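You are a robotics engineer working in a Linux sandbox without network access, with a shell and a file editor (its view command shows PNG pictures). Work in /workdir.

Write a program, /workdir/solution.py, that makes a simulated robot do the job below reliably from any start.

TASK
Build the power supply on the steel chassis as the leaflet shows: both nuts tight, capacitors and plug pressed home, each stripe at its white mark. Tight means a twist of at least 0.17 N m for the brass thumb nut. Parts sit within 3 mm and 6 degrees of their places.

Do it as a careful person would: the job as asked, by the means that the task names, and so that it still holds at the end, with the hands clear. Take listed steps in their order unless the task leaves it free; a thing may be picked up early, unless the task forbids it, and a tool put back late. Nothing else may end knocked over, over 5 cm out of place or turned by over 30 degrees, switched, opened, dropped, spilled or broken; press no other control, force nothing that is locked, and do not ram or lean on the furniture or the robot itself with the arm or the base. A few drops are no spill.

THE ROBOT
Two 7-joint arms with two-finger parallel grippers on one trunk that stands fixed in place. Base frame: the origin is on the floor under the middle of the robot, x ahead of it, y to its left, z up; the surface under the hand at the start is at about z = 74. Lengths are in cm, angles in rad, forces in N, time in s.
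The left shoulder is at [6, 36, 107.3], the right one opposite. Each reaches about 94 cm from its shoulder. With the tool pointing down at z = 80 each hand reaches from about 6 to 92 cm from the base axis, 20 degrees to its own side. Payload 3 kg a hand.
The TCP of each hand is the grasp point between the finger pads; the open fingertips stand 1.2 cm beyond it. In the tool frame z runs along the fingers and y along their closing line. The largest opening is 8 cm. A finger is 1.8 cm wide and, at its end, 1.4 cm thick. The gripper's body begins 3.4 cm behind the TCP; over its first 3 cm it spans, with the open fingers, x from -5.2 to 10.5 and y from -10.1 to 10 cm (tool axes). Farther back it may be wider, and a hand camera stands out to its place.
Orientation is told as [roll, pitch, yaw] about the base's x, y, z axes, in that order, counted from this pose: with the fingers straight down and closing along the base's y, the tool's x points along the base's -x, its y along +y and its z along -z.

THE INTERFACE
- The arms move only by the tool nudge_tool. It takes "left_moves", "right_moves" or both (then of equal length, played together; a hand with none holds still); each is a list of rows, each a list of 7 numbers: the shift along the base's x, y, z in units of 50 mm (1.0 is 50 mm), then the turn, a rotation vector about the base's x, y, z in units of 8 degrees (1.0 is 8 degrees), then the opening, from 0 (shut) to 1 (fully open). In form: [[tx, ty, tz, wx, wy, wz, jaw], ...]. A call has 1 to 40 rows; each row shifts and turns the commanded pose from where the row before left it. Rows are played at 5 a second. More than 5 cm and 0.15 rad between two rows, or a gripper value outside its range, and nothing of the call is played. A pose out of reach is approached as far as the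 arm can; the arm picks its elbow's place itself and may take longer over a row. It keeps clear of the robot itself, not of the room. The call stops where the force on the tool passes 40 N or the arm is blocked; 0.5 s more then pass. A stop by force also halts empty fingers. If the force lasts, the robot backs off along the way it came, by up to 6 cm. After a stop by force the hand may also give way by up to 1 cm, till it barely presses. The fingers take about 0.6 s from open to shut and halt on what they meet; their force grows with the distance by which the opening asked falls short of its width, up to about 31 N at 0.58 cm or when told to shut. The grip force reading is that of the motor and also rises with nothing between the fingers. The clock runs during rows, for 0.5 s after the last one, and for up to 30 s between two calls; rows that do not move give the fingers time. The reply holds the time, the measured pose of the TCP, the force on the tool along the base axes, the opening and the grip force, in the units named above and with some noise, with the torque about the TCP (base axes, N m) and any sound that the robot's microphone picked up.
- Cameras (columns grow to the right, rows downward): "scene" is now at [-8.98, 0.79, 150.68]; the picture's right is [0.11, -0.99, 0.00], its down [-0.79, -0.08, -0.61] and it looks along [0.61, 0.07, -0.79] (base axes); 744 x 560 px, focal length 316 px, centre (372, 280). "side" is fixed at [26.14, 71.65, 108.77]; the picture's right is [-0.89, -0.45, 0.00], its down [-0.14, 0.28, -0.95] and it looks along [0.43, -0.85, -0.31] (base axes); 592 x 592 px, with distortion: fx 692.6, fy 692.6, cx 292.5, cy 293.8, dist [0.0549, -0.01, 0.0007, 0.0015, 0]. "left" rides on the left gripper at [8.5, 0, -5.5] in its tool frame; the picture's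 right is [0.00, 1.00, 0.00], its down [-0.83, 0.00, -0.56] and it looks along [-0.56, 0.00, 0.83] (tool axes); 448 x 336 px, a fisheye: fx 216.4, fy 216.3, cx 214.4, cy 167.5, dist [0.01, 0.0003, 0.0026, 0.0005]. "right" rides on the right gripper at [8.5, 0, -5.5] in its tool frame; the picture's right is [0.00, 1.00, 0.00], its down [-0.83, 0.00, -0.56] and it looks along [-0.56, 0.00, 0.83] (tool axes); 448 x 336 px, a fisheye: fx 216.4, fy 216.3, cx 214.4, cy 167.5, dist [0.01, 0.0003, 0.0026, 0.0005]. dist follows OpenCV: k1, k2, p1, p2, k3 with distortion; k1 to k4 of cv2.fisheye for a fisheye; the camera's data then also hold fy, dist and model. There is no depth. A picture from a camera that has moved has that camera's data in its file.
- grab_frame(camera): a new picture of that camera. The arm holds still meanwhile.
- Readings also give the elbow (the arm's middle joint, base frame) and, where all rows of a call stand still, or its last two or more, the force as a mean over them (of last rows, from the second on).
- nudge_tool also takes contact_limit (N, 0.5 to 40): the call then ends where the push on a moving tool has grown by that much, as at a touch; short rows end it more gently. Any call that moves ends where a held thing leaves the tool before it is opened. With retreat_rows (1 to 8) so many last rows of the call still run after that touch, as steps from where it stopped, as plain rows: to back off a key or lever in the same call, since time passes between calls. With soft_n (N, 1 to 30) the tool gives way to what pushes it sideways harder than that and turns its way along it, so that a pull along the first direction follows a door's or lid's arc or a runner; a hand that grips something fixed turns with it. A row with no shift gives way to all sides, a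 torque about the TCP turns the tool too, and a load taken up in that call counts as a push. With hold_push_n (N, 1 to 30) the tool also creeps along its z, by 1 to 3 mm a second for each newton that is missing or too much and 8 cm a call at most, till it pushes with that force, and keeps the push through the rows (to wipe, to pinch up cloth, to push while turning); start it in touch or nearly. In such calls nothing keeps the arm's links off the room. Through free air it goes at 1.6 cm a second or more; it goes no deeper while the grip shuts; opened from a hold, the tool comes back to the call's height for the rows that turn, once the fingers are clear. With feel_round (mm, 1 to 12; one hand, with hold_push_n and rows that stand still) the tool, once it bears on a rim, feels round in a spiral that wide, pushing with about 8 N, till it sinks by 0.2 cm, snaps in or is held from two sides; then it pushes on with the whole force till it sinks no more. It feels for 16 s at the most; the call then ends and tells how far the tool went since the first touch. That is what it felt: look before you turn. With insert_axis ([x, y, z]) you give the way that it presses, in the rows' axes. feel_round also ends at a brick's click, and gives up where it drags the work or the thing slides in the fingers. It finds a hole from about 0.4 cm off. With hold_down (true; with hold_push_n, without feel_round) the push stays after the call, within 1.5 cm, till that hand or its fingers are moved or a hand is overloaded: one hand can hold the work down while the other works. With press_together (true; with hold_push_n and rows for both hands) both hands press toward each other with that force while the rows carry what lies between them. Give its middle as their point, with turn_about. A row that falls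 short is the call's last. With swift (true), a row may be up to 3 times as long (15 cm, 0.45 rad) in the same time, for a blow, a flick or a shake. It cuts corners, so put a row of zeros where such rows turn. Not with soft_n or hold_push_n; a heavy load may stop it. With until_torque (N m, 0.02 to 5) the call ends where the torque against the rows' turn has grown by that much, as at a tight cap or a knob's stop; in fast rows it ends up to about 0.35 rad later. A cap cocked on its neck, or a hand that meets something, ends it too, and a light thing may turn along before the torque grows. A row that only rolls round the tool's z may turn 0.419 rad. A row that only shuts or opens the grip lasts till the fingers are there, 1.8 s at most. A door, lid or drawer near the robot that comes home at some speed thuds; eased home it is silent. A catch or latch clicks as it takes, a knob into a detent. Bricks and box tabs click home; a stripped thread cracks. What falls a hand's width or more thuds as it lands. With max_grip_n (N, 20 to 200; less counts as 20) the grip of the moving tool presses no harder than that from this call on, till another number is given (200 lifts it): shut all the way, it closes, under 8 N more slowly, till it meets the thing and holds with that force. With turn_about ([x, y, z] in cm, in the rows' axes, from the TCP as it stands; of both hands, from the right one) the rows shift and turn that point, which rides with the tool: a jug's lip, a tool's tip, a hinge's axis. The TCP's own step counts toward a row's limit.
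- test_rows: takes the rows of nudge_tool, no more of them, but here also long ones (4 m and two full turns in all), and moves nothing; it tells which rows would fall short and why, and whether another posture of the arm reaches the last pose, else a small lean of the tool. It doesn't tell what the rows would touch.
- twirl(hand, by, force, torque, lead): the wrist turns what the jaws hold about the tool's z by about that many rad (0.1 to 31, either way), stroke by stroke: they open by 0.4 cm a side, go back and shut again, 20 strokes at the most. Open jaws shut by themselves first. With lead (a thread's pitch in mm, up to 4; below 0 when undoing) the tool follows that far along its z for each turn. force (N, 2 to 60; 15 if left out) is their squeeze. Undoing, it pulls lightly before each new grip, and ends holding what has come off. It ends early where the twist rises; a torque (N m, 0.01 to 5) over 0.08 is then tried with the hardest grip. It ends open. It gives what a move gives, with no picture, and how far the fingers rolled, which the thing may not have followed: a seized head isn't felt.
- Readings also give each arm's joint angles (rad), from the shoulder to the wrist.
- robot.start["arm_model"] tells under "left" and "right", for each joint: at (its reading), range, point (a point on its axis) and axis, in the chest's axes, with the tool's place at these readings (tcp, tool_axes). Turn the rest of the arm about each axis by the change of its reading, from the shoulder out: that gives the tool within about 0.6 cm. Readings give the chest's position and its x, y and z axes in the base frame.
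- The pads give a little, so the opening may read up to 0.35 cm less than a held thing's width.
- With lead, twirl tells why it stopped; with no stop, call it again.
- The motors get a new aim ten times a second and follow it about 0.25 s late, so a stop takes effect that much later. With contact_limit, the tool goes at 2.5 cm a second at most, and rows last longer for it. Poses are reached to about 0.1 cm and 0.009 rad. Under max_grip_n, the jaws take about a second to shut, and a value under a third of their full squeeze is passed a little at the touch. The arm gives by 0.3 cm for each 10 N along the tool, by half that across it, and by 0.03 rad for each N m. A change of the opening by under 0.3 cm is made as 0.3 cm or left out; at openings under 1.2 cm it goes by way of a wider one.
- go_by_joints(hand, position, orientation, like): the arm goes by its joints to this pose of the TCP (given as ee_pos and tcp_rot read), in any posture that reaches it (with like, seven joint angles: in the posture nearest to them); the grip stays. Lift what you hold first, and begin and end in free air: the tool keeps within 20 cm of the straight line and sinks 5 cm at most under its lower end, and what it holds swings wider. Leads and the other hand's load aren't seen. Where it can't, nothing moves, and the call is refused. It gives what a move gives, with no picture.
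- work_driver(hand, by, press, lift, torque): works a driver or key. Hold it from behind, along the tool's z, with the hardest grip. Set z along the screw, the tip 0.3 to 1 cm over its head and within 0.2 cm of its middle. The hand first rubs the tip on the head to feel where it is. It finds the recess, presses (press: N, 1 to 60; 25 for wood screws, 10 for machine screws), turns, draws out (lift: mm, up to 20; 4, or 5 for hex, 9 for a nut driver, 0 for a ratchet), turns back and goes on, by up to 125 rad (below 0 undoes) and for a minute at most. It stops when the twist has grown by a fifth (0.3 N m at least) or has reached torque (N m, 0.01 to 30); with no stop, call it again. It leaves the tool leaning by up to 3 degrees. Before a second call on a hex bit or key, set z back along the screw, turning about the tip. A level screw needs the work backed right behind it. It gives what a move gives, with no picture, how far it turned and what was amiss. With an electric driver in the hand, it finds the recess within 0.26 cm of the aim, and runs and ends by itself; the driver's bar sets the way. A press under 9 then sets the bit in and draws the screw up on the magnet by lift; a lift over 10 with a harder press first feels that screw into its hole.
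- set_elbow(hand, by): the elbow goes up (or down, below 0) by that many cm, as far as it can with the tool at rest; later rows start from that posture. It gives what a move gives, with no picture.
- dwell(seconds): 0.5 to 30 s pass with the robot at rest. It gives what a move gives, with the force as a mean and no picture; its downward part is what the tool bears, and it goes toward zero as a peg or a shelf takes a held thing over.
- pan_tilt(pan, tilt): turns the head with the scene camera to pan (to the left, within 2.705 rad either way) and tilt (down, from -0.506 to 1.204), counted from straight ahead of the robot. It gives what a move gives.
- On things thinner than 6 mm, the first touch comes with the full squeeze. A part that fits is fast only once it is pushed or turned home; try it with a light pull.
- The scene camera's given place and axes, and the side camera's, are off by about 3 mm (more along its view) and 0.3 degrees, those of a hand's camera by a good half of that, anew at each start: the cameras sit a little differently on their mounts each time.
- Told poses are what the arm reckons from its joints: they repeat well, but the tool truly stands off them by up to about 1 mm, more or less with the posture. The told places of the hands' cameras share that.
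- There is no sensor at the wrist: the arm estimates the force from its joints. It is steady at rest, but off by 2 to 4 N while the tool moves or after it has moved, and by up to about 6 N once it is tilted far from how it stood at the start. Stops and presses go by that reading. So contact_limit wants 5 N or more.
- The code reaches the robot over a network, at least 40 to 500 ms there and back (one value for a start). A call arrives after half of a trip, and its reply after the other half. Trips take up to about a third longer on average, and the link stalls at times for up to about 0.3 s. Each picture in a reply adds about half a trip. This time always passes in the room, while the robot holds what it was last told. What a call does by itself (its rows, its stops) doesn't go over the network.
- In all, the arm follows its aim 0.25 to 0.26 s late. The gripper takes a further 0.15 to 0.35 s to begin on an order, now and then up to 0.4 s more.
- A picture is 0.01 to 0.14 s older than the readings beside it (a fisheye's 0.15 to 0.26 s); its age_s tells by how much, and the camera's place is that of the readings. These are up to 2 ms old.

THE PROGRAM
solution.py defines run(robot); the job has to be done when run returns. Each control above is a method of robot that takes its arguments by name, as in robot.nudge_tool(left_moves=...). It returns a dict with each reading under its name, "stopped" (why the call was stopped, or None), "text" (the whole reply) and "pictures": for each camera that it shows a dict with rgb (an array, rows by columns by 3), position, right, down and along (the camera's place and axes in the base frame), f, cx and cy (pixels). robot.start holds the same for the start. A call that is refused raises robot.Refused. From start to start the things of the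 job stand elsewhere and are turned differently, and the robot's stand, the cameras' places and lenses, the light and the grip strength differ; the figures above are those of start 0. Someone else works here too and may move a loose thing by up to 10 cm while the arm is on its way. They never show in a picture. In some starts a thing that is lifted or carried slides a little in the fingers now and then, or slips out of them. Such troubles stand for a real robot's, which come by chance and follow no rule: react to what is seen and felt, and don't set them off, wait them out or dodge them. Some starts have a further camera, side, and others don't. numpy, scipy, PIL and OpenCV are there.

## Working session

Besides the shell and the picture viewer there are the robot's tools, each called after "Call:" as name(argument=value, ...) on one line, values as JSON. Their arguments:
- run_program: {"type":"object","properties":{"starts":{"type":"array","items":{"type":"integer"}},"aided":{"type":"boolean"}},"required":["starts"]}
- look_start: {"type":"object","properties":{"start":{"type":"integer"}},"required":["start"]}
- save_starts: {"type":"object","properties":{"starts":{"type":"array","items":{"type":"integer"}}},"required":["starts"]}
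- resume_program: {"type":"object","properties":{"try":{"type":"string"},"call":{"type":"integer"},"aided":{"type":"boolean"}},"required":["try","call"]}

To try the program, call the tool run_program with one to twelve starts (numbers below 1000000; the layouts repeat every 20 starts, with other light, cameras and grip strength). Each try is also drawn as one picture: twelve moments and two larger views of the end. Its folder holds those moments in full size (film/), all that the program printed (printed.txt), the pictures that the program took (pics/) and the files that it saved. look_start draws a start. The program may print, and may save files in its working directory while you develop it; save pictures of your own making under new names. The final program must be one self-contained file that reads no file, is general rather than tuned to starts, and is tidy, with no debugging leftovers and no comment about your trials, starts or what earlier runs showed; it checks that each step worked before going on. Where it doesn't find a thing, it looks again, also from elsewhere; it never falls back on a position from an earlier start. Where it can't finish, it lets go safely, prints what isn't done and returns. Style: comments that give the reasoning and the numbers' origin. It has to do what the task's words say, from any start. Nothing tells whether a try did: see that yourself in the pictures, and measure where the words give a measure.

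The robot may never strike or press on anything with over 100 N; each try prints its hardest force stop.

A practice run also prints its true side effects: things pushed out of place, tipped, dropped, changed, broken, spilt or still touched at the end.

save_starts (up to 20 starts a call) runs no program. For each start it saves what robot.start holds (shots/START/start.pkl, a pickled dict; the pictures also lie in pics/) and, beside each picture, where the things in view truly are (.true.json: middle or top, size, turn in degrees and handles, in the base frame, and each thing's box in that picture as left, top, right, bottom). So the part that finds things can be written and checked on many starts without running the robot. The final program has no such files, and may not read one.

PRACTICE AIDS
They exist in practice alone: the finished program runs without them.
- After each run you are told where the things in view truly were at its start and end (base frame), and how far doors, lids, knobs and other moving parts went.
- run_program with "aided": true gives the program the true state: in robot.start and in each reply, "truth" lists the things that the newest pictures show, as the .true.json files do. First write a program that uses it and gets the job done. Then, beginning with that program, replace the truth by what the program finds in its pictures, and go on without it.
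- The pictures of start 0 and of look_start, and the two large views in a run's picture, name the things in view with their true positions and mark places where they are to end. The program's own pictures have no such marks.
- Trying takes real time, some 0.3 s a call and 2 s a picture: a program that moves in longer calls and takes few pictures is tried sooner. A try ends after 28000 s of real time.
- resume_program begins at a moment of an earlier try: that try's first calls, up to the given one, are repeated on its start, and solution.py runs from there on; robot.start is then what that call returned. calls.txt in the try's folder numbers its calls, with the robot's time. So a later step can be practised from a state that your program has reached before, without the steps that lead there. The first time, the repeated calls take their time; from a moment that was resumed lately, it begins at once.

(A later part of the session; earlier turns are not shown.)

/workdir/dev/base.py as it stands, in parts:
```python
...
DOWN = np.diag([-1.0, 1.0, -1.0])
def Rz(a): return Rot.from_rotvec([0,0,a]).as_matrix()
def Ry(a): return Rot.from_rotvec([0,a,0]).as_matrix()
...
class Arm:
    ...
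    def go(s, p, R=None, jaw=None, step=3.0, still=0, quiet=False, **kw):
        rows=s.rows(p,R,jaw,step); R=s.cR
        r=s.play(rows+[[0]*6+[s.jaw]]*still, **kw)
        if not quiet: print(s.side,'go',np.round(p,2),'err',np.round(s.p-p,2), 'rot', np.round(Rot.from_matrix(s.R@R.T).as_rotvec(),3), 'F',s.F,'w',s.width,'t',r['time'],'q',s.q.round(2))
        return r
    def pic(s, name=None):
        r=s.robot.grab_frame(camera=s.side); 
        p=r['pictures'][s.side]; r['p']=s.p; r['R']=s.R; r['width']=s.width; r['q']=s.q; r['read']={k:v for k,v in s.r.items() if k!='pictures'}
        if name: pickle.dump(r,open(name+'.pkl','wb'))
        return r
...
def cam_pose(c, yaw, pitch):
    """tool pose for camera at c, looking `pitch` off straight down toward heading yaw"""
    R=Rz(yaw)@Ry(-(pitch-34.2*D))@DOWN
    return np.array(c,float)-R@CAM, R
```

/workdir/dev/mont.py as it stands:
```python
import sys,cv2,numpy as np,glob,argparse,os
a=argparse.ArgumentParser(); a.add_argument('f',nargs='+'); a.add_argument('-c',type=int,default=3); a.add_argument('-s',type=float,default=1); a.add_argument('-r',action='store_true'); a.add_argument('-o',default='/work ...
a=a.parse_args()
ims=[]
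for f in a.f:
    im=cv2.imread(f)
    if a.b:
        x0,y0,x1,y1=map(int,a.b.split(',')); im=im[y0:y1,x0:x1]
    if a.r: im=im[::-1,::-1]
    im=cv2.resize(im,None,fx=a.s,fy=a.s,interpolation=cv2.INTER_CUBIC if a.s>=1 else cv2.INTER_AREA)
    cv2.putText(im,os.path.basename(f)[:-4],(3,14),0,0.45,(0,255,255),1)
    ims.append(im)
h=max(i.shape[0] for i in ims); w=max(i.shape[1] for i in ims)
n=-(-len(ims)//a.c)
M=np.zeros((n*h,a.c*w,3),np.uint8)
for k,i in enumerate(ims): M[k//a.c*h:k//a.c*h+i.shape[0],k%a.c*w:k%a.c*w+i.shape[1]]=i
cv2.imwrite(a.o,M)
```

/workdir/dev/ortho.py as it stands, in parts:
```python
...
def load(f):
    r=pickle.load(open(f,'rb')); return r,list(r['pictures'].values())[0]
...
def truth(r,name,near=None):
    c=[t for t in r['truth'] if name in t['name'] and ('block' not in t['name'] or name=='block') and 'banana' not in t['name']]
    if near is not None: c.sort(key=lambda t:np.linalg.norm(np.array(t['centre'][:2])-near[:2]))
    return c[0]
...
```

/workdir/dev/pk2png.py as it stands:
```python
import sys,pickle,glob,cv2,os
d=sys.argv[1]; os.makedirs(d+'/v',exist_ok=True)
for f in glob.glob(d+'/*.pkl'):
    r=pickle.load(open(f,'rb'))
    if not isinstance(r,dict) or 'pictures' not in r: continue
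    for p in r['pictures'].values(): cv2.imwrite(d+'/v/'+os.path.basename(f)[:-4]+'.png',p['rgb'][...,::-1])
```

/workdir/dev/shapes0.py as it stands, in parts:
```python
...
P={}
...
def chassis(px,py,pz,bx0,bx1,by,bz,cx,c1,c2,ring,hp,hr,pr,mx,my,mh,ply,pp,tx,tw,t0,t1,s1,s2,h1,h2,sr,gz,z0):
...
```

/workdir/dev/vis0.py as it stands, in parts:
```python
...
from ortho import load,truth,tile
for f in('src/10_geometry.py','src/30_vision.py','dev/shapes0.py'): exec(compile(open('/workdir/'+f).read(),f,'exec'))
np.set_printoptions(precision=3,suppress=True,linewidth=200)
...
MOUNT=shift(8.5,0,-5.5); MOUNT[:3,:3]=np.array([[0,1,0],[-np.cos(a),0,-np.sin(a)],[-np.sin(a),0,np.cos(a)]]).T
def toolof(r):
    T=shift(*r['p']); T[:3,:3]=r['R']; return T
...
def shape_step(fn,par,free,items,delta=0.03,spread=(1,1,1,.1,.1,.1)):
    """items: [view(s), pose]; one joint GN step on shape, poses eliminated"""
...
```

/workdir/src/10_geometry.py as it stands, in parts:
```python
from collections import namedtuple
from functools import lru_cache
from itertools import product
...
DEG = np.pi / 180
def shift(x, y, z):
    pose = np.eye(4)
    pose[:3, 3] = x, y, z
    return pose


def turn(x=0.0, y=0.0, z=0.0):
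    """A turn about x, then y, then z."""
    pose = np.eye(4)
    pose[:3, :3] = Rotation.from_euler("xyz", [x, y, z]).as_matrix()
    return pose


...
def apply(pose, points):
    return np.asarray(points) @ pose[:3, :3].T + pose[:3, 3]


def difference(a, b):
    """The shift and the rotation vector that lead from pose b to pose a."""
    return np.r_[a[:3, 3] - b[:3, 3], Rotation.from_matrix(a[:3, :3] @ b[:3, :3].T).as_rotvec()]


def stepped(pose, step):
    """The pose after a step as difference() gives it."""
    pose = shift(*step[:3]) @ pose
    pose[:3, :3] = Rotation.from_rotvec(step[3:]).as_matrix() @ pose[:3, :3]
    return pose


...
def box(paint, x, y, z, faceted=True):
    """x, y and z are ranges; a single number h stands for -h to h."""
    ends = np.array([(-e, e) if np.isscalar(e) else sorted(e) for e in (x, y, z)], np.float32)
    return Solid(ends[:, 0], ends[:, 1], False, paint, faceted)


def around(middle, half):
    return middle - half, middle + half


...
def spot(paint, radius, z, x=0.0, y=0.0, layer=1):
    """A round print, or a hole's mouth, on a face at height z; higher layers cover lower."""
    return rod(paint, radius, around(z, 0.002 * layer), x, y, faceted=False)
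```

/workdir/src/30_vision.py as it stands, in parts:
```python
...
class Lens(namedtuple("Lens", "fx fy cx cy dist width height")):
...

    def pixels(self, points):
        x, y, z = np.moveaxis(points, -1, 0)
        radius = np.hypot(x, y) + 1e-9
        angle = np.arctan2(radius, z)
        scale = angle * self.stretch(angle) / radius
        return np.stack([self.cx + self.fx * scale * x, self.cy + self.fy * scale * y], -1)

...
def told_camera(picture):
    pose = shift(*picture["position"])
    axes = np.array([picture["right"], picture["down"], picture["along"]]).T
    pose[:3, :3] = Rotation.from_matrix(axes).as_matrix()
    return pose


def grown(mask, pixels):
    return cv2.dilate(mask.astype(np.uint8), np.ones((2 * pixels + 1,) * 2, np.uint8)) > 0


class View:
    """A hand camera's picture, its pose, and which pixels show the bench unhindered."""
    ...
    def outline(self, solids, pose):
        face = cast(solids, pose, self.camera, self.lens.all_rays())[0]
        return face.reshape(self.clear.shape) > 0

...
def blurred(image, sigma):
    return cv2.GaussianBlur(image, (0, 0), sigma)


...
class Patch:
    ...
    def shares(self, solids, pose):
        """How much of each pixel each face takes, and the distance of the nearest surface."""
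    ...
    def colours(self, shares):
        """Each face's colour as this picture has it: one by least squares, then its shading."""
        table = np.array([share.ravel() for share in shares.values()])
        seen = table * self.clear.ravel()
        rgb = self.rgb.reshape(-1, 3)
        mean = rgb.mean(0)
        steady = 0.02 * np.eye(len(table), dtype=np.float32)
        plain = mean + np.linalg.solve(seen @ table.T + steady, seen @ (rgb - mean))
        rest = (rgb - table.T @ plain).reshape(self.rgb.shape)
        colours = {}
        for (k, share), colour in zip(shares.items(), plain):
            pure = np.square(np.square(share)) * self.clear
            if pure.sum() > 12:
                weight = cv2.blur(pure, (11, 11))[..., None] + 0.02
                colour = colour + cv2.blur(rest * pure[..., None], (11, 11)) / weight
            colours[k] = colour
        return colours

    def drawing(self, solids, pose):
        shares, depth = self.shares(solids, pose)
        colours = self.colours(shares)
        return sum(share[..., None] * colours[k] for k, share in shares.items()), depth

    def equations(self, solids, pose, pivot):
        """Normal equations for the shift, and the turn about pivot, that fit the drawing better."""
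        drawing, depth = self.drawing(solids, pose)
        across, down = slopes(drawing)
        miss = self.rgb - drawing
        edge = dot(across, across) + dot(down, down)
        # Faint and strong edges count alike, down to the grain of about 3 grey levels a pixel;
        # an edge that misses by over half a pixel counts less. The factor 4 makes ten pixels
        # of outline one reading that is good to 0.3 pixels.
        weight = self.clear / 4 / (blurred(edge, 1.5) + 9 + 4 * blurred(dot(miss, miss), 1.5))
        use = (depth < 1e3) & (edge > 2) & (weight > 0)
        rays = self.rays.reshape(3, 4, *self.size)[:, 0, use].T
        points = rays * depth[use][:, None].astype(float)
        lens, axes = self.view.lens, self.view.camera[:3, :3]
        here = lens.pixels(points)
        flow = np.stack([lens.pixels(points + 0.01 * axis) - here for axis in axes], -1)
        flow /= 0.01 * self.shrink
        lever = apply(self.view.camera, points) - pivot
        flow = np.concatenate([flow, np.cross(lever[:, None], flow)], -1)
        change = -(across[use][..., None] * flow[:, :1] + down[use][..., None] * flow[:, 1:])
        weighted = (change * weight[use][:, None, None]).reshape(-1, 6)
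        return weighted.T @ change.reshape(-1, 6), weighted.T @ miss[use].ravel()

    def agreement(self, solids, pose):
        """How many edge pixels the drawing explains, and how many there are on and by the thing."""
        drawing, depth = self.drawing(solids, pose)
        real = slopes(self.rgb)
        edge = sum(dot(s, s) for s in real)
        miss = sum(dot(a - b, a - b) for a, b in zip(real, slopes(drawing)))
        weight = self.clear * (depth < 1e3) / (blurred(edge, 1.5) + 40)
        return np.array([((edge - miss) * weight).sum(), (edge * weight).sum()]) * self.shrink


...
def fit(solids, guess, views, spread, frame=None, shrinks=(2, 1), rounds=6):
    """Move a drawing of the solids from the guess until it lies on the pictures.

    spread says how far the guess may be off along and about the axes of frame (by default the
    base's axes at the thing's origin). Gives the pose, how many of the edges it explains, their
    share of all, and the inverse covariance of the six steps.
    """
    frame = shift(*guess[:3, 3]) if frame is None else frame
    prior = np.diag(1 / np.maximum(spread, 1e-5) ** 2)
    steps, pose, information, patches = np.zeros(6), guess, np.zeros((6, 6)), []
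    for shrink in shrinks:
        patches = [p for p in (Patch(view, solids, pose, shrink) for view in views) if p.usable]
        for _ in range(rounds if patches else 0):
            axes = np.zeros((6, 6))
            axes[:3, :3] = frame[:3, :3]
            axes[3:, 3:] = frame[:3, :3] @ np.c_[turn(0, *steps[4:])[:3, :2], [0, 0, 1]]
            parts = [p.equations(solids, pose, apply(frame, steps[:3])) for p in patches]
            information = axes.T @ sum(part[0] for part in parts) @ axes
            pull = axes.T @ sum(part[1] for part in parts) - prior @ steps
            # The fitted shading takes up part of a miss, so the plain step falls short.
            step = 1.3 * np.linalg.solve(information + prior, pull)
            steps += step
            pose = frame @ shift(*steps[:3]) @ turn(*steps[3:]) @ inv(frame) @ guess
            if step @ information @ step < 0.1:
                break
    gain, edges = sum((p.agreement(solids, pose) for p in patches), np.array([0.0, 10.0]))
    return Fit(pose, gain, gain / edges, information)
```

View /workdir/tmp/m.png

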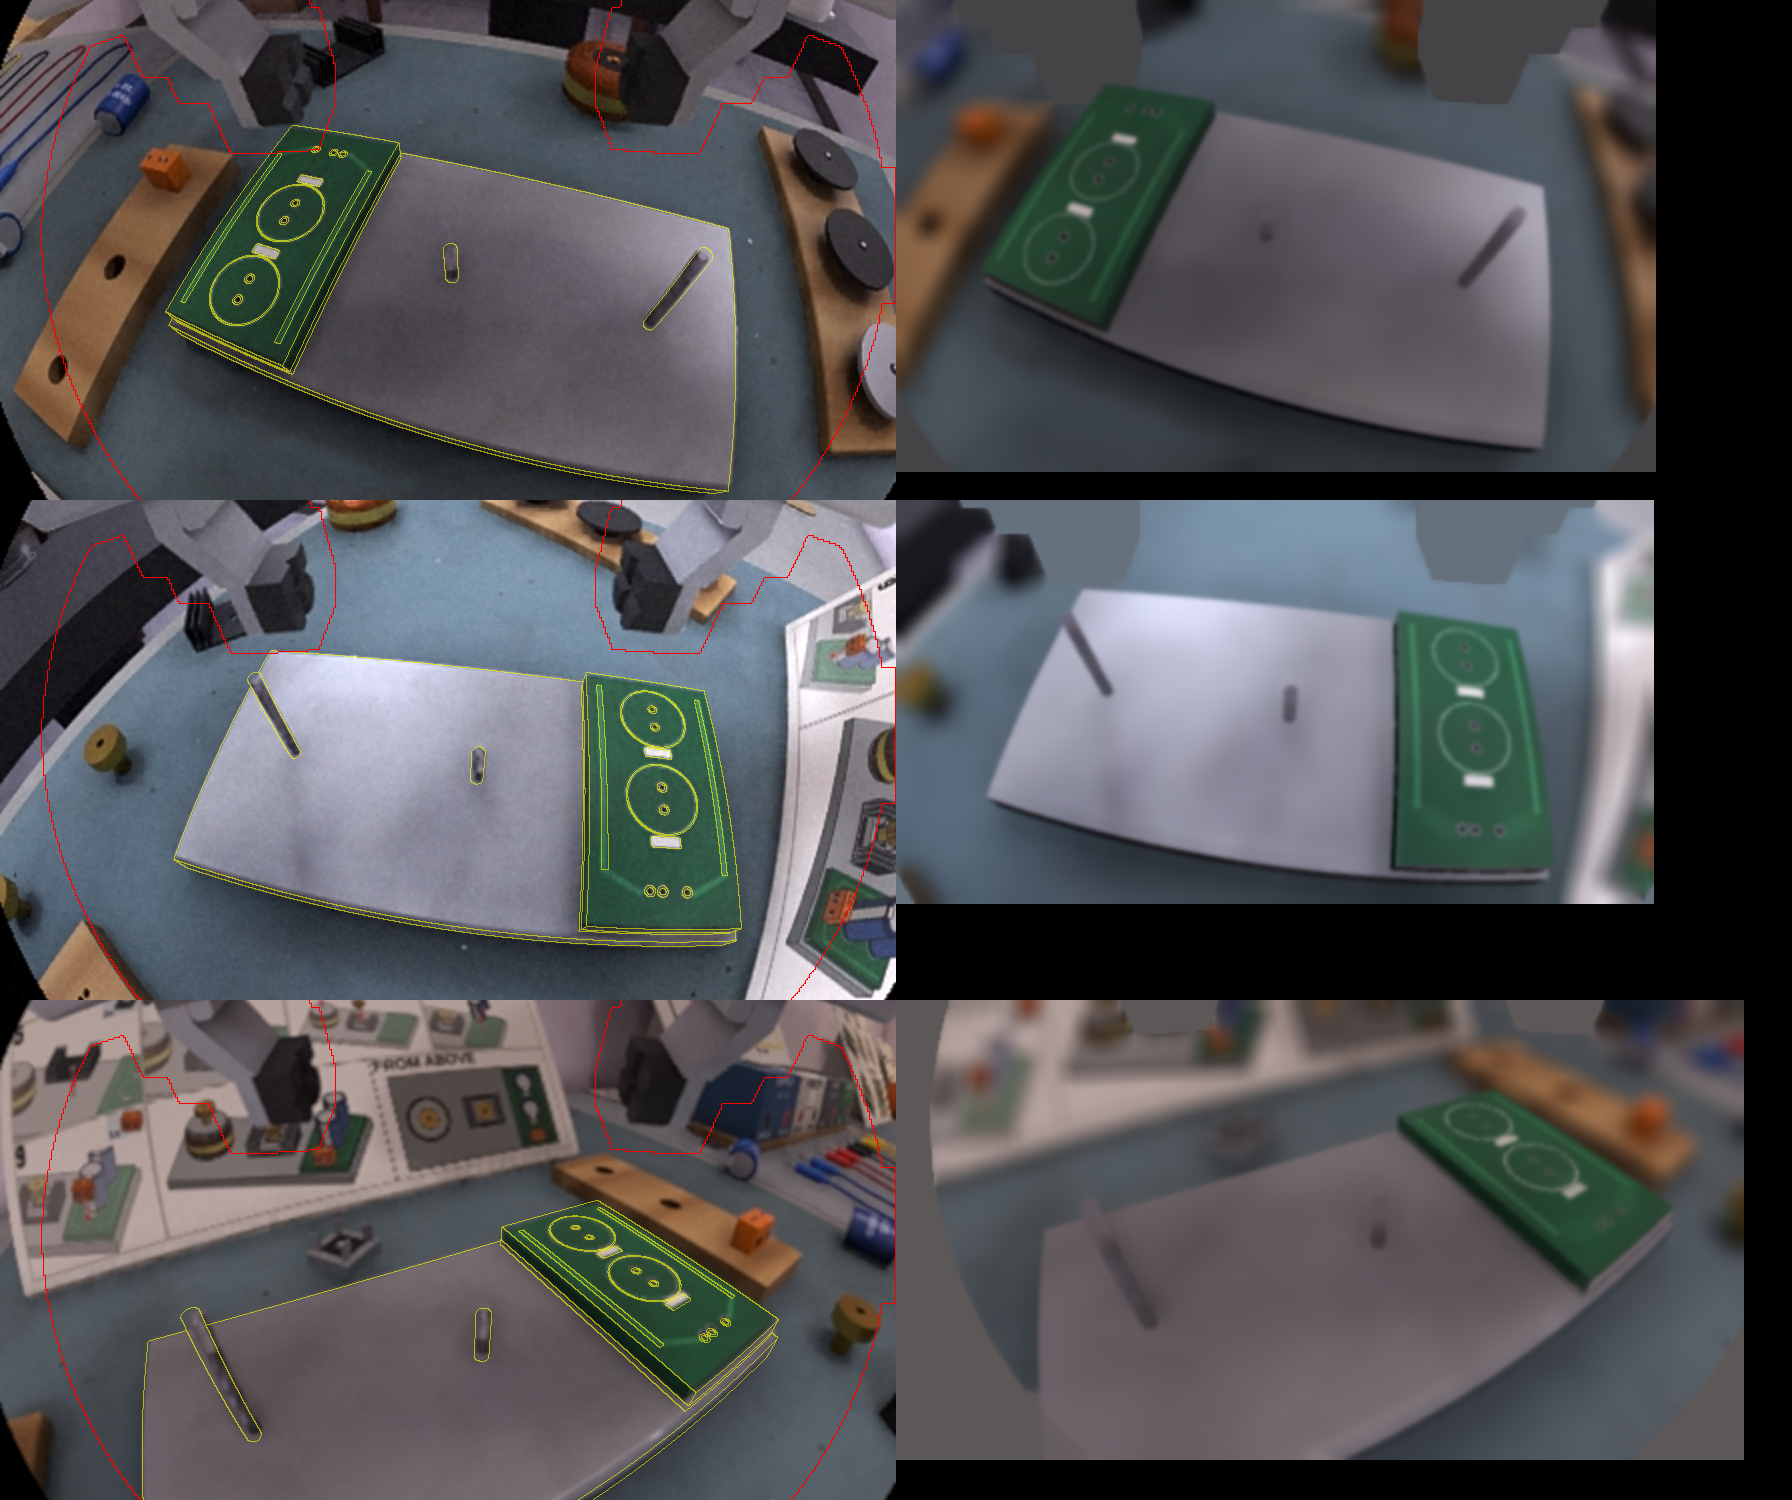

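```bash
cd /workdir; python3 - <<'E'
s=open('src/30_vision.py').read()
s=s.replace("steady = 0.02 * np.eye","steady = 0.2 * np.eye")
s=s.replace("""        return sum(share[..., None] * colours[k] for k, share in shares.items()), depth
""","""        return sum(share[..., None] * colours[k] for k, share in shares.items()), depth, shares
""")
s=s.replace("""        drawing, depth = self.drawing(solids, pose)
        across""","""        drawing, depth, shares = self.drawing(solids, pose)
        across""")
s=s.replace("""        drawing, depth = self.drawing(solids, pose)
        real""","""        drawing, depth, _ = self.drawing(solids, pose)
        real""")
s=s.replace("""        weighted = (change * weight[use][:, None, None]).reshape(-1, 6)
""","""        # What another colour of a face would explain as well says nothing about the pose.
        table = np.array([share[use] for share in shares.values()])
        normal = (table * weight[use]) @ table.T
        normal += np.diag([(share * share * weight)[~use].sum() + 1e-4 for share in shares.values()])
        taken = np.linalg.solve(normal, (table * weight[use]) @ change.reshape(-1, 18))
        weighted = (change - (table.T @ taken).reshape(-1, 3, 6)) * weight[use][:, None, None]
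        weighted = weighted.reshape(-1, 6)
""")
s=s.replace("weight = self.clear * (depth < 1e3) / (blurred(edge, 1.5) + 40)","weight = self.clear * (depth < 1e3) / (blurred(np.maximum(edge, miss), 1.5) + 40)")
s=s.replace("step = 1.3 * np","step = 1.2 * np")
open('src/30_vision.py','w').write(s)
E
cat >> dev/shapes0.py <<'E'
P['print']=dict(c1=3.5,c2=-.5,ring=1.54,hp=.5,hr=.13,pr=.22,mx=.62,my=1.85,mh=.22,ply=-4.3,pp=.508,tx=2.5,tw=.12,t0=-3.7,t1=5,plx=0)
def prints(c1,c2,ring,hp,hr,pr,mx,my,mh,ply,pp,tx,tw,t0,t1,plx):
    cx,bz=8,2.2; s=[]
    holes=[(cx+plx+k*pp,ply) for k in(-1.5,-.5,1.5)]
    for c in(c1,c2):
        s+=[spot('ring',ring+.03,bz,cx,c),spot('inner',ring-.03,bz,cx,c,2),box('white',around(cx,mx),around(c-my,mh),around(bz,.002),False)]
        holes+=[(cx,c-hp),(cx,c+hp)]
    for x,y in holes: s+=[spot('pad',pr,bz,x,y,3),spot('hole',hr,bz,x,y,4)]
    for k in(-1,1): s+=[box('track',around(cx+k*tx,tw),(t0,t1),around(bz,.002),False)]
    return s
E
cat > tmp/c4.py <<'E'
exec(open('/workdir/dev/vis0.py').read())
from scipy.optimize import least_squares
S=chassis(**P['chassis']); PR=prints(**P['print']); out={}
for d in sorted(glob.glob('runs/005*'))[int(sys.argv[1])::2]:
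  for h in 'lr':
    obs=[]
    for f in sorted(glob.glob(d+f'/cal_{h}*.pkl')):
        r,p=load(f); t=truth(r,'chassis'); g=shift(*t['centre'][:2],74)@turn(z=t['yaw']*DEG)
        v=View(p,toolof(r),MOUNT,r['width']); v.clear=~grown(~v.clear,6)
        x=fit(S,g,[v],[1,1,1,.005,.005,.05],shrinks=(4,2))
        fr=shift(*apply(x.pose,[8,0,2.2]))
        x=fit(PR,x.pose,[v],[1,1,1,.02,.02,.05],frame=fr,shrinks=(2,1),rounds=10)
        obs.append((v.tool,x.pose,x.information,x.share,told_camera(p),g,f))
    out[d,h]=obs
pickle.dump(out,open(f'tmp/cal{sys.argv[1]}.pk','wb'))
E
cat > tmp/c5.py <<'E'
exec(open('/workdir/dev/vis0.py').read())
from scipy.optimize import least_squares
out={**pickle.load(open('tmp/cal0.pk','rb')),**pickle.load(open('tmp/cal1.pk','rb'))}
B=shift(8,0,2.2); cal={}
for k,obs in sorted(out.items()):
    def res(x,raw=False):
        M=stepped(MOUNT,x[:6]); C=stepped(obs[0][5]@B,x[6:]); R=[]
        for tool,pose,info,*_ in obs:
            e=difference(tool@M@inv(tool@MOUNT)@pose@B,C)
            cov=inv(info+1e-3*np.eye(6))+np.diag([.02]*3+[.001]*3)**2
            R.append(e if raw else np.linalg.cholesky(inv(cov)).T@e)
        return np.array(R) if raw else np.r_[np.ravel(R),x[:6]/([.3]*3+[.003]*3),x[9:11]/.001]
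    s=least_squares(res,np.zeros(12)); e=res(s.x,True); cal[k]=(stepped(MOUNT,s.x[:6]),s.x[8])
    print(k[0][9:],k[1],'mount',s.x[:6],'chassis',s.x[6:],'sh',np.round([o[3] for o in obs],2))
    print('      rms',e.std(0),'max',np.abs(e).max(0))
print(np.sqrt(np.diag(inv(obs[1][2]))), np.sqrt(np.diag(inv(s.jac.T@s.jac))))
pickle.dump(cal,open('tmp/mounts.pk','wb'))
E
time (python3 tmp/c4.py 0 & python3 tmp/c4.py 1; wait); python3 tmp/c5.py
```

```text
start0 l mount [-0.853 -0.468  0.135 -0.057  0.     0.031] chassis [-0.602  0.988  1.482 -0.001 -0.005 -0.041] sh [ 0.25  0.01  0.13 -0.   -0.02  0.82]
      rms [0.42  0.614 0.66  0.038 0.038 0.007] max [0.604 1.138 1.176 0.059 0.07  0.019]
start0 r mount [-1.64   0.067  0.239  0.001  0.035  0.001] chassis [-0.005  1.232  1.597 -0.013 -0.    -0.01 ] sh [-0.02  0.19  0.15  0.17  0.75  0.15]
      rms [0.386 0.531 0.9   0.016 0.063 0.02 ] max [0.65  1.178 1.47  0.038 0.112 0.051]
start12 l mount [-1.321  0.523  0.744  0.034 -0.018 -0.014] chassis [-1.325 -0.332  1.963  0.001 -0.003  0.011] sh [-0.26  0.01 -0.07  0.03 -0.03  0.13]
      rms [0.54  0.187 0.872 0.027 0.034 0.013] max [0.918 0.328 1.985 0.039 0.085 0.027]
start12 r mount [-1.458  0.079 -0.763 -0.003  0.041  0.014] chassis [-0.974 -0.526  1.64   0.002 -0.006 -0.028] sh [ 0.05 -0.22  0.05  0.04  0.22  0.76]
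      rms [0.411 0.248 0.841 0.04  0.041 0.025] max [0.909 0.484 1.323 0.09  0.058 0.064]
start15 l mount [-1.256  1.175  0.073  0.065  0.024 -0.007] chassis [-0.535 -0.665  1.056  0.003 -0.005  0.008] sh [-0.03  0.15  0.05  0.31  0.8   0.73]
      rms [0.506 0.378 0.986 0.071 0.051 0.015] max [1.299 0.644 1.608 0.138 0.107 0.032]
start15 r mount [-1.18   0.265  1.013  0.005 -0.008  0.004] chassis [-0.732 -1.274  1.393  0.003 -0.005 -0.002] sh [ 0.21 -0.13 -0.23  0.06  0.19  0.21]
      rms [0.263 0.485 0.567 0.011 0.021 0.015] max [0.481 1.072 0.912 0.021 0.049 0.032]
start4 l mount [-1.181  0.181  0.709  0.005 -0.004  0.007] chassis [-0.217 -1.274  1.699  0.002 -0.004 -0.011] sh [-0.14 -0.09 -0.11  0.06  0.08  0.11]
      rms [0.204 0.302 0.296 0.024 0.024 0.014] max [0.388 0.681 0.426 0.046 0.039 0.032]
start4 r mount [-1.198  0.99   0.073  0.041  0.006  0.015] chassis [-0.264 -1.046  1.549  0.001 -0.005 -0.006] sh [ 0.08  0.01 -0.2   0.1  -0.14  0.71]
      rms [0.364 0.728 0.785 0.041 0.029 0.025] max [0.866 1.613 1.247 0.079 0.048 0.059]
start6 l mount [-1.861 -0.26  -0.131 -0.007  0.052 -0.011] chassis [-1.259  0.275  1.569 -0.001 -0.008  0.013] sh [-0.03 -0.18 -0.26  0.14  0.02  0.78]
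      rms [0.339 0.249 0.95  0.053 0.038 0.035] max [0.857 0.463 1.522 0.13  0.063 0.088]
start6 r mount [-1.791 -0.171  0.029 -0.011  0.026 -0.007] chassis [-1.343  0.434  2.379 -0.007 -0.002  0.019] sh [-0.25 -0.09 -0.08 -0.07  0.15  0.18]
      rms [0.507 0.267 0.555 0.024 0.024 0.026] max [1.128 0.409 1.228 0.042 0.043 0.061]
start9 l mount [-1.316  0.078  0.902  0.007 -0.008 -0.007] chassis [-0.092  1.439  1.54   0.001  0.     0.013] sh [ 0.13  0.   -0.28  0.17 -0.09  0.16]
      rms [0.076 0.116 0.09  0.016 0.011 0.012] max [0.155 0.249 0.199 0.047 0.016 0.024]
start9 r mount [-1.3    0.31   0.427  0.012 -0.001  0.009] chassis [-0.092  1.389  1.936 -0.003  0.002 -0.013] sh [-0.04  0.11  0.11  0.09  0.11  0.16]
      rms [0.217 0.238 0.258 0.022 0.017 0.015] max [0.305 0.41  0.584 0.046 0.034 0.024]
[0.021 0.007 0.04  0.017 0.008 0.003] [0.024 0.026 0.038 0.001 0.002 0.002 0.018 0.011 0.035 0.001 0.001 0.002]
real	0m30.073s
user	0m52.477s
sys	0m3.147s
```

```bash
cd /workdir; cat > tmp/c6.py <<'E'
exec(open('/workdir/dev/vis0.py').read())
S=chassis(**P['chassis']); PR=prints(**P['print'])
for f in sorted(glob.glob('runs/005_start4/cal_r*.pkl'))[:3]:
    r,p=load(f); t=truth(r,'chassis'); g=shift(*t['centre'][:2],74)@turn(z=t['yaw']*DEG)
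    v=View(p,toolof(r),MOUNT,r['width']); v.clear=~grown(~v.clear,6)
    for n in(1,2,3,6):
        x=fit(S,g,[v],[1,1,1,.005,.005,.05],shrinks=(4,),rounds=n); print(n,difference(x.pose,g),x.share)
    x=fit(S,x.pose,[v],[1,1,1,.005,.005,.05],shrinks=(2,),rounds=n); print(n,difference(x.pose,g),x.share)
E
python3 tmp/c6.py
```

```text
1 [-0.175 -0.07   0.156  0.002  0.     0.004] 0.6202897614306939
2 [-0.291 -0.119  0.262  0.002 -0.     0.002] 0.6325115344587132
3 [-0.325 -0.117  0.288  0.002 -0.    -0.002] 0.62878654048184
6 [-0.376 -0.125  0.335  0.002 -0.    -0.006] 0.6140003594514621
6 [-0.262 -0.079  0.193  0.004 -0.001  0.003] 0.7075504704415309
1 [ 0.096 -0.104  0.075  0.    -0.    -0.002] 0.7126541153167109
2 [ 0.107 -0.104  0.073  0.001  0.     0.002] 0.7177787973839435
3 [ 0.108 -0.1    0.076  0.001  0.     0.002] 0.718804868240538
6 [ 0.108 -0.1    0.076  0.001  0.     0.002] 0.718804868240538
6 [ 0.079 -0.125  0.134  0.     0.     0.005] 0.7712564307587416
1 [-0.033 -0.029  0.145 -0.001 -0.001 -0.004] 0.6057338035829062
2 [-0.048 -0.03   0.184 -0.001 -0.002 -0.004] 0.5999367739308266
3 [-0.057 -0.028  0.199 -0.001 -0.001 -0.005] 0.5928135256792336
6 [-0.057 -0.028  0.199 -0.001 -0.001 -0.005] 0.5928135256792336
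6 [-0.004 -0.079  0.125 -0.01  -0.006 -0.006] 0.6446910450156618
```

```bash
cd /workdir; python3 - <<'E'
s=open('src/30_vision.py').read()
s=s.replace("""    def pixels(self, points):
        return self.lens.pixels(apply(inv""","""    def within(self, solids, pose):
        \"\"\"A copy of this view that shows nothing but the solids.\"\"\"
        part = copy(self)
        part.clear = self.clear & self.outline(solids, pose)
        return part

    def pixels(self, points):
        return self.lens.pixels(apply(inv""")
open('src/30_vision.py','w').write(s)
s=open('src/10_geometry.py').read()
s=s.replace("from functools","from copy import copy\nfrom functools")
open('src/10_geometry.py','w').write(s)
s=open('tmp/c4.py').read()
s=s.replace("x=fit(PR,x.pose,[v],","x=fit(PR,x.pose,[v.within([box('a',around(8,2.95),(-5.4,5.45),around(2.2,.01))],x.pose)],")
open('tmp/c4.py','w').write(s)
E
time (python3 tmp/c4.py 0 & python3 tmp/c4.py 1; wait); python3 tmp/c5.py
```

```text
start0 l mount [ 0.146  0.109 -0.114  0.     0.001 -0.   ] chassis [ 0.024  0.025  0.207 -0.    -0.    -0.001] sh [0.9  0.79 0.81 0.72 0.79 0.88]
      rms [0.005 0.027 0.027 0.003 0.005 0.002] max [0.009 0.063 0.045 0.006 0.012 0.004]
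start0 r mount [-0.142  0.003  0.069 -0.    -0.001  0.001] chassis [-0.018  0.04   0.295 -0.    -0.     0.001] sh [0.78 0.85 0.86 0.76 0.83 0.84]
      rms [0.015 0.006 0.015 0.005 0.004 0.002] max [0.028 0.009 0.027 0.015 0.006 0.004]
start12 l mount [-0.145  0.132  0.056 -0.001 -0.    -0.001] chassis [ 0.071  0.027  0.187 -0.    -0.    -0.002] sh [0.77 0.81 0.74 0.82 0.86 0.85]
      rms [0.023 0.013 0.039 0.006 0.006 0.004] max [0.052 0.023 0.086 0.011 0.011 0.007]
start12 r mount [-0.036 -0.091 -0.318 -0.     0.    -0.003] chassis [-0.006 -0.047  0.25  -0.    -0.    -0.003] sh [0.79 0.72 0.71 0.8  0.81 0.81]
      rms [0.026 0.026 0.024 0.004 0.004 0.002] max [0.053 0.06  0.048 0.007 0.01  0.005]
start15 l mount [-0.091  0.141 -0.12  -0.    -0.002  0.001] chassis [-0.006  0.02   0.226 -0.    -0.     0.005] sh [0.75 0.86 0.86 0.86 0.86 0.84]
      rms [0.013 0.017 0.033 0.006 0.004 0.002] max [0.024 0.035 0.072 0.014 0.011 0.004]
start15 r mount [-0.034  0.067  0.082  0.    -0.003  0.001] chassis [-0.031 -0.001  0.192  0.     0.     0.003] sh [0.89 0.76 0.71 0.87 0.8  0.89]
      rms [0.025 0.034 0.03  0.003 0.002 0.002] max [0.049 0.07  0.066 0.005 0.003 0.004]
start4 l mount [-0.059  0.028 -0.096 -0.     0.     0.   ] chassis [-0.031  0.019  0.265  0.    -0.001  0.006] sh [0.77 0.86 0.85 0.87 0.86 0.78]
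      rms [0.012 0.024 0.023 0.005 0.002 0.002] max [0.023 0.049 0.042 0.015 0.005 0.004]
start4 r mount [-0.074  0.212 -0.078  0.003  0.    -0.   ] chassis [-0.056  0.034  0.196 -0.     0.     0.006] sh [0.88 0.81 0.75 0.84 0.74 0.8 ]
      rms [0.012 0.01  0.034 0.006 0.002 0.004] max [0.028 0.019 0.06  0.012 0.004 0.01 ]
start6 l mount [ 0.108 -0.076 -0.12  -0.    -0.003  0.   ] chassis [ 0.015  0.058  0.278  0.    -0.     0.003] sh [0.79 0.67 0.75 0.8  0.83 0.82]
      rms [0.04  0.013 0.024 0.003 0.006 0.002] max [0.082 0.019 0.046 0.009 0.015 0.004]
start6 r mount [-0.098 -0.003  0.218 -0.002 -0.003 -0.001] chassis [ 0.02   0.068  0.234 -0.     0.     0.006] sh [0.77 0.8  0.81 0.79 0.88 0.87]
      rms [0.022 0.012 0.034 0.003 0.005 0.001] max [0.064 0.018 0.077 0.007 0.01  0.002]
start9 l mount [-0.019  0.092  0.107  0.001 -0.001  0.001] chassis [0.073 0.036 0.176 0.    0.    0.001] sh [0.87 0.79 0.77 0.83 0.78 0.8 ]
      rms [0.013 0.005 0.021 0.003 0.003 0.002] max [0.022 0.008 0.038 0.006 0.004 0.003]
start9 r mount [-0.018  0.05  -0.035  0.001  0.001  0.001] chassis [ 0.025 -0.001  0.218 -0.     0.    -0.002] sh [0.78 0.86 0.88 0.8  0.87 0.84]
      rms [0.014 0.008 0.018 0.008 0.003 0.001] max [0.02  0.013 0.025 0.022 0.004 0.002]
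[0.015 0.006 0.033 0.011 0.006 0.002] [0.024 0.027 0.036 0.001 0.001 0.002 0.018 0.012 0.033 0.001 0.001 0.002]
real	0m16.579s
user	0m30.871s
sys	0m1.753s
```

```bash
cd /workdir; cat > dev/e5.py <<'E'
def run(robot):
    L,A=Arm(robot,'left'),Arm(robot,'right'); sg=-1
    T=robot.start['truth']
    ch=[t for t in T if 'chassis' in t['name']][-1]; c=np.array(ch['centre'])
    L.go([36,58,100],DOWN,step=4.5,quiet=True)
    b=np.arctan2(c[1]-sg*36,c[0]-6)
    bc=c+Rz(ch['yaw']*D)@[6,0,0]
    for i,(yaw,tilt) in enumerate([(sg*80,0),(0,0),(0,25),(0,-30),(-sg*80,0),(-sg*160,0)]):
        R=Rz(b+yaw*D)@Ry(-tilt*D)@DOWN
        A.go([bc[0],bc[1],83],R,still=1,step=4.5,quiet=True); A.pic(f'cal_r{i}')
    A.go([c[0],c[1],88],DOWN,quiet=True)
    def low(name,p,h=5.5,d=10.5,yaw=0):
        q,R=cam_pose([p[0]-d*np.cos(yaw),p[1]-d*np.sin(yaw),74+h],yaw,80*D)
        A.go([A.cp[0],A.cp[1],91],quiet=True,step=4.5); A.go([q[0],q[1],91],R,quiet=True,step=4.5); A.go(q,still=1,quiet=True); A.pic('low_'+name)
    low('board',c+[-4,-8,0]); low('s2',c+[-2,-.5,0]); low('s1',c+[-2,7.5,0],h=6.5)
    for j,t in enumerate(T):
        n=t['name'].split()[-1]; p=np.array(t['centre'])
        if 'banana' in t['name'] or n not in('sink','rectifier','nut','capacitor','plug','disc','transformer'): continue
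        if n=='disc' and p[0]>53: continue
        low(f'{n}{j}',p,yaw=(0 if p[1]<20 else .5),h=5 if n!='disc' else 4)
E
cat dev/base.py dev/e5.py > solution.py
```

```text
(no output)
```

Call:
run_program(starts=[10], aided=true)

```text
start 10: the program ran to its end; ended at 92 s after 62 calls; force stops 2, the hardest at 91 N; side effects: none; picture: runs/006_start10/film.png
truly, at the start (base frame, cm): steel chassis middle [62.1, -2.2, 77.1], turned -94.0 degrees; rubber disc middle [50.6, 21.6, 76.3], turned 89.0 degrees; rubber disc middle [57.6, 21.5, 76.3], turned 89.0 degrees; steel disc middle [64.6, 21.4, 76.3], turned 89.0 degrees; ring transformer middle [44.8, 31.3, 75.5], turned 126.0 degrees; finned heat sink middle [47.4, 0.1, 75.0], turned 165.0 degrees; square rectifier middle [48.8, 12.7, 74.9], turned -31.0 degrees; brass thumb nut middle [38.8, -16.3, 75.2], turned 42.0 degrees; brass thumb nut middle [47.4, -27.5, 75.2], turned 132.0 degrees; blue capacitor middle [63.6, -26.2, 75.5], turned 21.0 degrees; blue capacitor middle [52.0, -19.1, 77.2], turned 89.0 degrees; orange terminal plug middle [57.1, -25.6, 74.7], turned -16.0 degrees; peg board middle [57.6, 21.5, 75.3], turned -91.0 degrees; capacitor block middle [52.0, -19.1, 74.7], turned -91.0 degrees; brown mailer right inner wall middle [52.6, 42.1, 74.1], turned to 0.0 degrees (shut 90.0, open 0.0); blue banana plug middle [60.7, -40.6, 74.6], turned 90.0 degrees
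truly, at the end (base frame, cm): steel chassis middle [62.1, -2.2, 77.1], turned -94.0 degrees; rubber disc middle [50.6, 21.6, 76.3], turned 89.0 degrees; rubber disc middle [57.6, 21.5, 76.3], turned 89.0 degrees; steel disc middle [64.6, 21.4, 76.3], turned 89.0 degrees; ring transformer middle [44.8, 31.3, 75.5], turned 126.0 degrees; finned heat sink middle [47.4, 0.1, 75.0], turned 165.0 degrees; square rectifier middle [48.8, 12.7, 74.9], turned -31.0 degrees; brass thumb nut middle [38.8, -16.3, 75.2], turned 42.0 degrees; brass thumb nut middle [47.4, -27.5, 75.2], turned 132.0 degrees; blue capacitor middle [63.6, -26.2, 75.5], turned 21.0 degrees; blue capacitor middle [52.3, -19.1, 77.2], turned 87.0 degrees; orange terminal plug middle [57.1, -25.6, 74.7], turned -16.0 degrees; capacitor block middle [52.0, -19.1, 74.7], turned -91.0 degrees; blue banana plug middle [60.7, -40.6, 74.6], turned 90.0 degrees; blue banana lead middle [48.5, -43.2, 74.3]; blue banana plug middle [60.7, -45.8, 74.6], turned 90.0 degrees
truly, parts that move: brown mailer right inner wall turns from 90 (shut) to 0 (open) degrees: 0 at the start, 0 to 0 on the way, 0 at the end; brown mailer front wall turns from 90 (shut) to 0 (open) degrees: -0 at the start, -0 to -0 on the way, -0 at the end; brown mailer right front ear turns from 90 (shut) to 0 (open) degrees: -0 at the start, -0 to -0 on the way, -0 at the end; brown mailer left front ear turns from 90 (shut) to 0 (open) degrees: -0 at the start, -0 to -0 on the way, -0 at the end
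STOP stopped in row 5 (right hand): the force on the tool passed its limit at 51 N (the readings are from after the stop); the commanded pose is now the measured one
STOP stopped in row 5 (right hand): the force on the tool passed its limit at 91 N (the readings are from after the stop); the commanded pose is now the measured one
```

```bash
cd /workdir; d=$(ls -d runs/* | tail -1); python3 dev/pk2png.py $d; python3 dev/mont.py -r -c 4 -s 2.6 -b 125,80,305,230 $d/v/low_*.png
```

```text
(no output)
```

View /workdir/tmp/m.png

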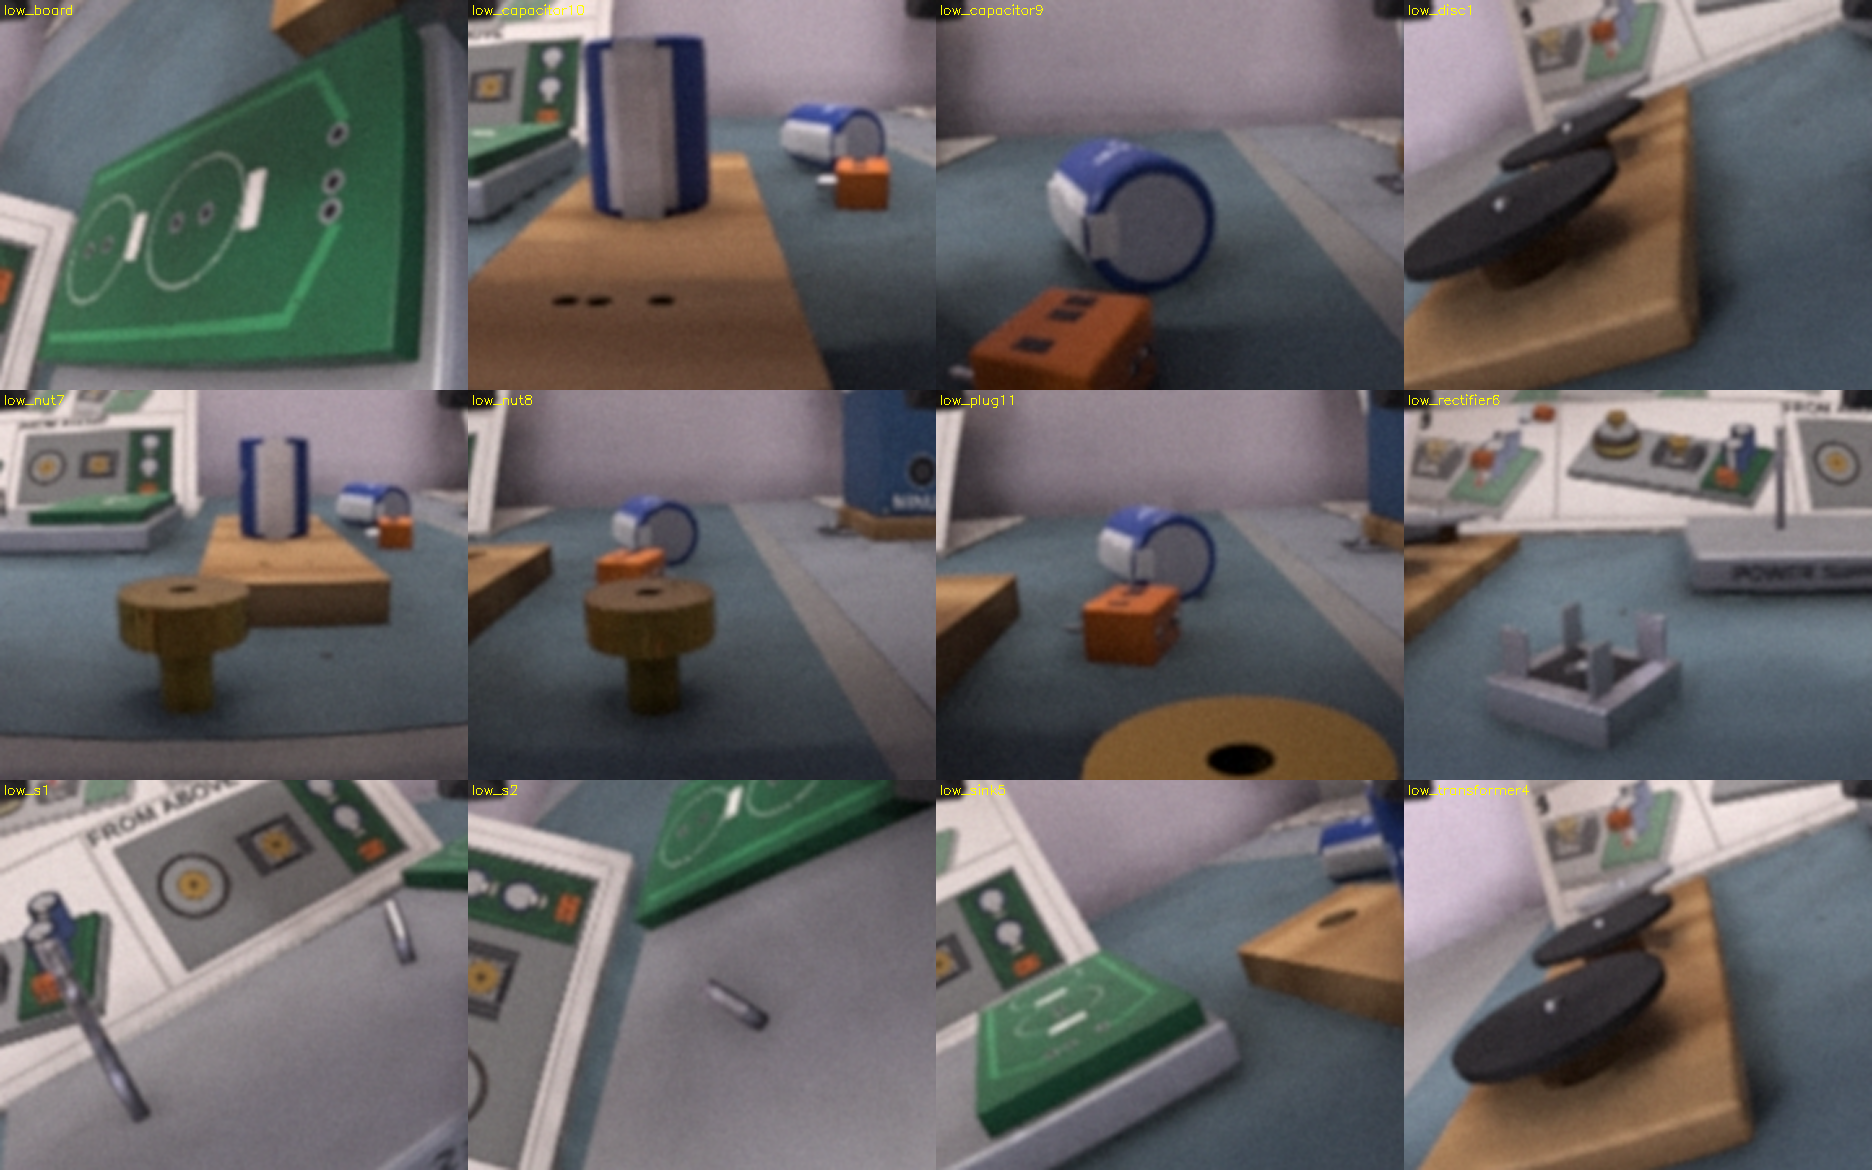

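```bash
cd /workdir; cat > tmp/c7.py <<'E'
exec(open('/workdir/dev/vis0.py').read())
out={**pickle.load(open('tmp/cal0.pk','rb')),**pickle.load(open('tmp/cal1.pk','rb'))}
cal=pickle.load(open('tmp/mounts.pk','rb'))
par=P['chassis']; par.update(pz=1.5,bz=2.4,gz=1.5,z0=.3,px=11.47,py=5.97,ring=1.54,my=1.85,t0=-3.7)
def chassis2(**k): return [s for s in chassis(**k) if s.paint!='gap']
S=chassis2(**par); items=[]; mode=int(sys.argv[1]); n=0
for k,obs in sorted(out.items()):
    for o in obs:
        n+=1
        if n%(5 if mode==0 else 2): continue
        r,p=load(o[-1]); v=View(p,o[0],cal[k][0],r['width']); g=o[5]@shift(0,0,cal[k][1]-.2)
        sp=[.1,.1,.03,.0015,.0015,.02]
        x=fit(S,g,[v],sp,shrinks=(2,1))
        if mode: v=v.within([box('a',around(8,2.95),(-5.4,5.45),around(2.4,.01))],x.pose); items.append([[v],x.pose@shift(0,0,.2),g@shift(0,0,.2),sp])
        else: items.append([[v],x.pose,g,sp])
if mode: par=P['print']; fn=prints; free=[k for k in par if k!='c2']
else: fn=chassis2; free='px py pz z0 bx0 bx1 by cx s1 s2 h1 h2 c1 c2'.split()
for i in range(4):
    ds,sg=shape_step(fn,par,free,items); print({k:par[k] for k in free})
print(sg)
E
time (python3 tmp/c7.py 0 > tmp/a0.txt & python3 tmp/c7.py 1 > tmp/a1.txt; wait); tail -n 3 tmp/a0.txt tmp/a1.txt
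```

```text
==> tmp/a0.txt <==
{'px': 11.4007, 'py': 5.9218, 'pz': 1.6149, 'z0': 0.5301, 'bx0': 4.9106, 'bx1': 11.1114, 'by': 5.6247, 'cx': 8.0278, 's1': -7.3795, 's2': 0.595, 'h1': 6.2387, 'h2': 3.3184, 'c1': 3.5011, 'c2': -0.5086}
{'px': 11.3897, 'py': 5.9154, 'pz': 1.6264, 'z0': 0.5698, 'bx0': 4.909, 'bx1': 11.1068, 'by': 5.6164, 'cx': 8.0283, 's1': -7.3694, 's2': 0.5996, 'h1': 6.2471, 'h2': 3.3428, 'c1': 3.499, 'c2': -0.5097}
[0.004 0.002 0.004 0.056 0.004 0.004 0.003 0.003 0.006 0.011 0.024 0.045 0.003 0.003]

==> tmp/a1.txt <==
{'c1': 3.5074, 'ring': 1.536, 'hp': 0.5016, 'hr': 0.1416, 'pr': 0.2237, 'mx': 0.621, 'my': 1.8539, 'mh': 0.2154, 'ply': -4.3111, 'pp': 0.5061, 'tx': 2.5023, 'tw': 0.1159, 't0': -3.7214, 't1': 5.0147, 'plx': 0.0128}
{'c1': 3.508, 'ring': 1.5359, 'hp': 0.5019, 'hr': 0.1443, 'pr': 0.2236, 'mx': 0.6212, 'my': 1.8538, 'mh': 0.2152, 'ply': -4.3113, 'pp': 0.5061, 'tx': 2.5019, 'tw': 0.1154, 't0': -3.7165, 't1': 5.0157, 'plx': 0.0132}
[0.002 0.001 0.003 0.002 0.001 0.004 0.002 0.002 0.004 0.003 0.001 0.001 0.017 0.01  0.002]
real	4m6.498s
user	6m16.580s
sys	0m6.478s
```

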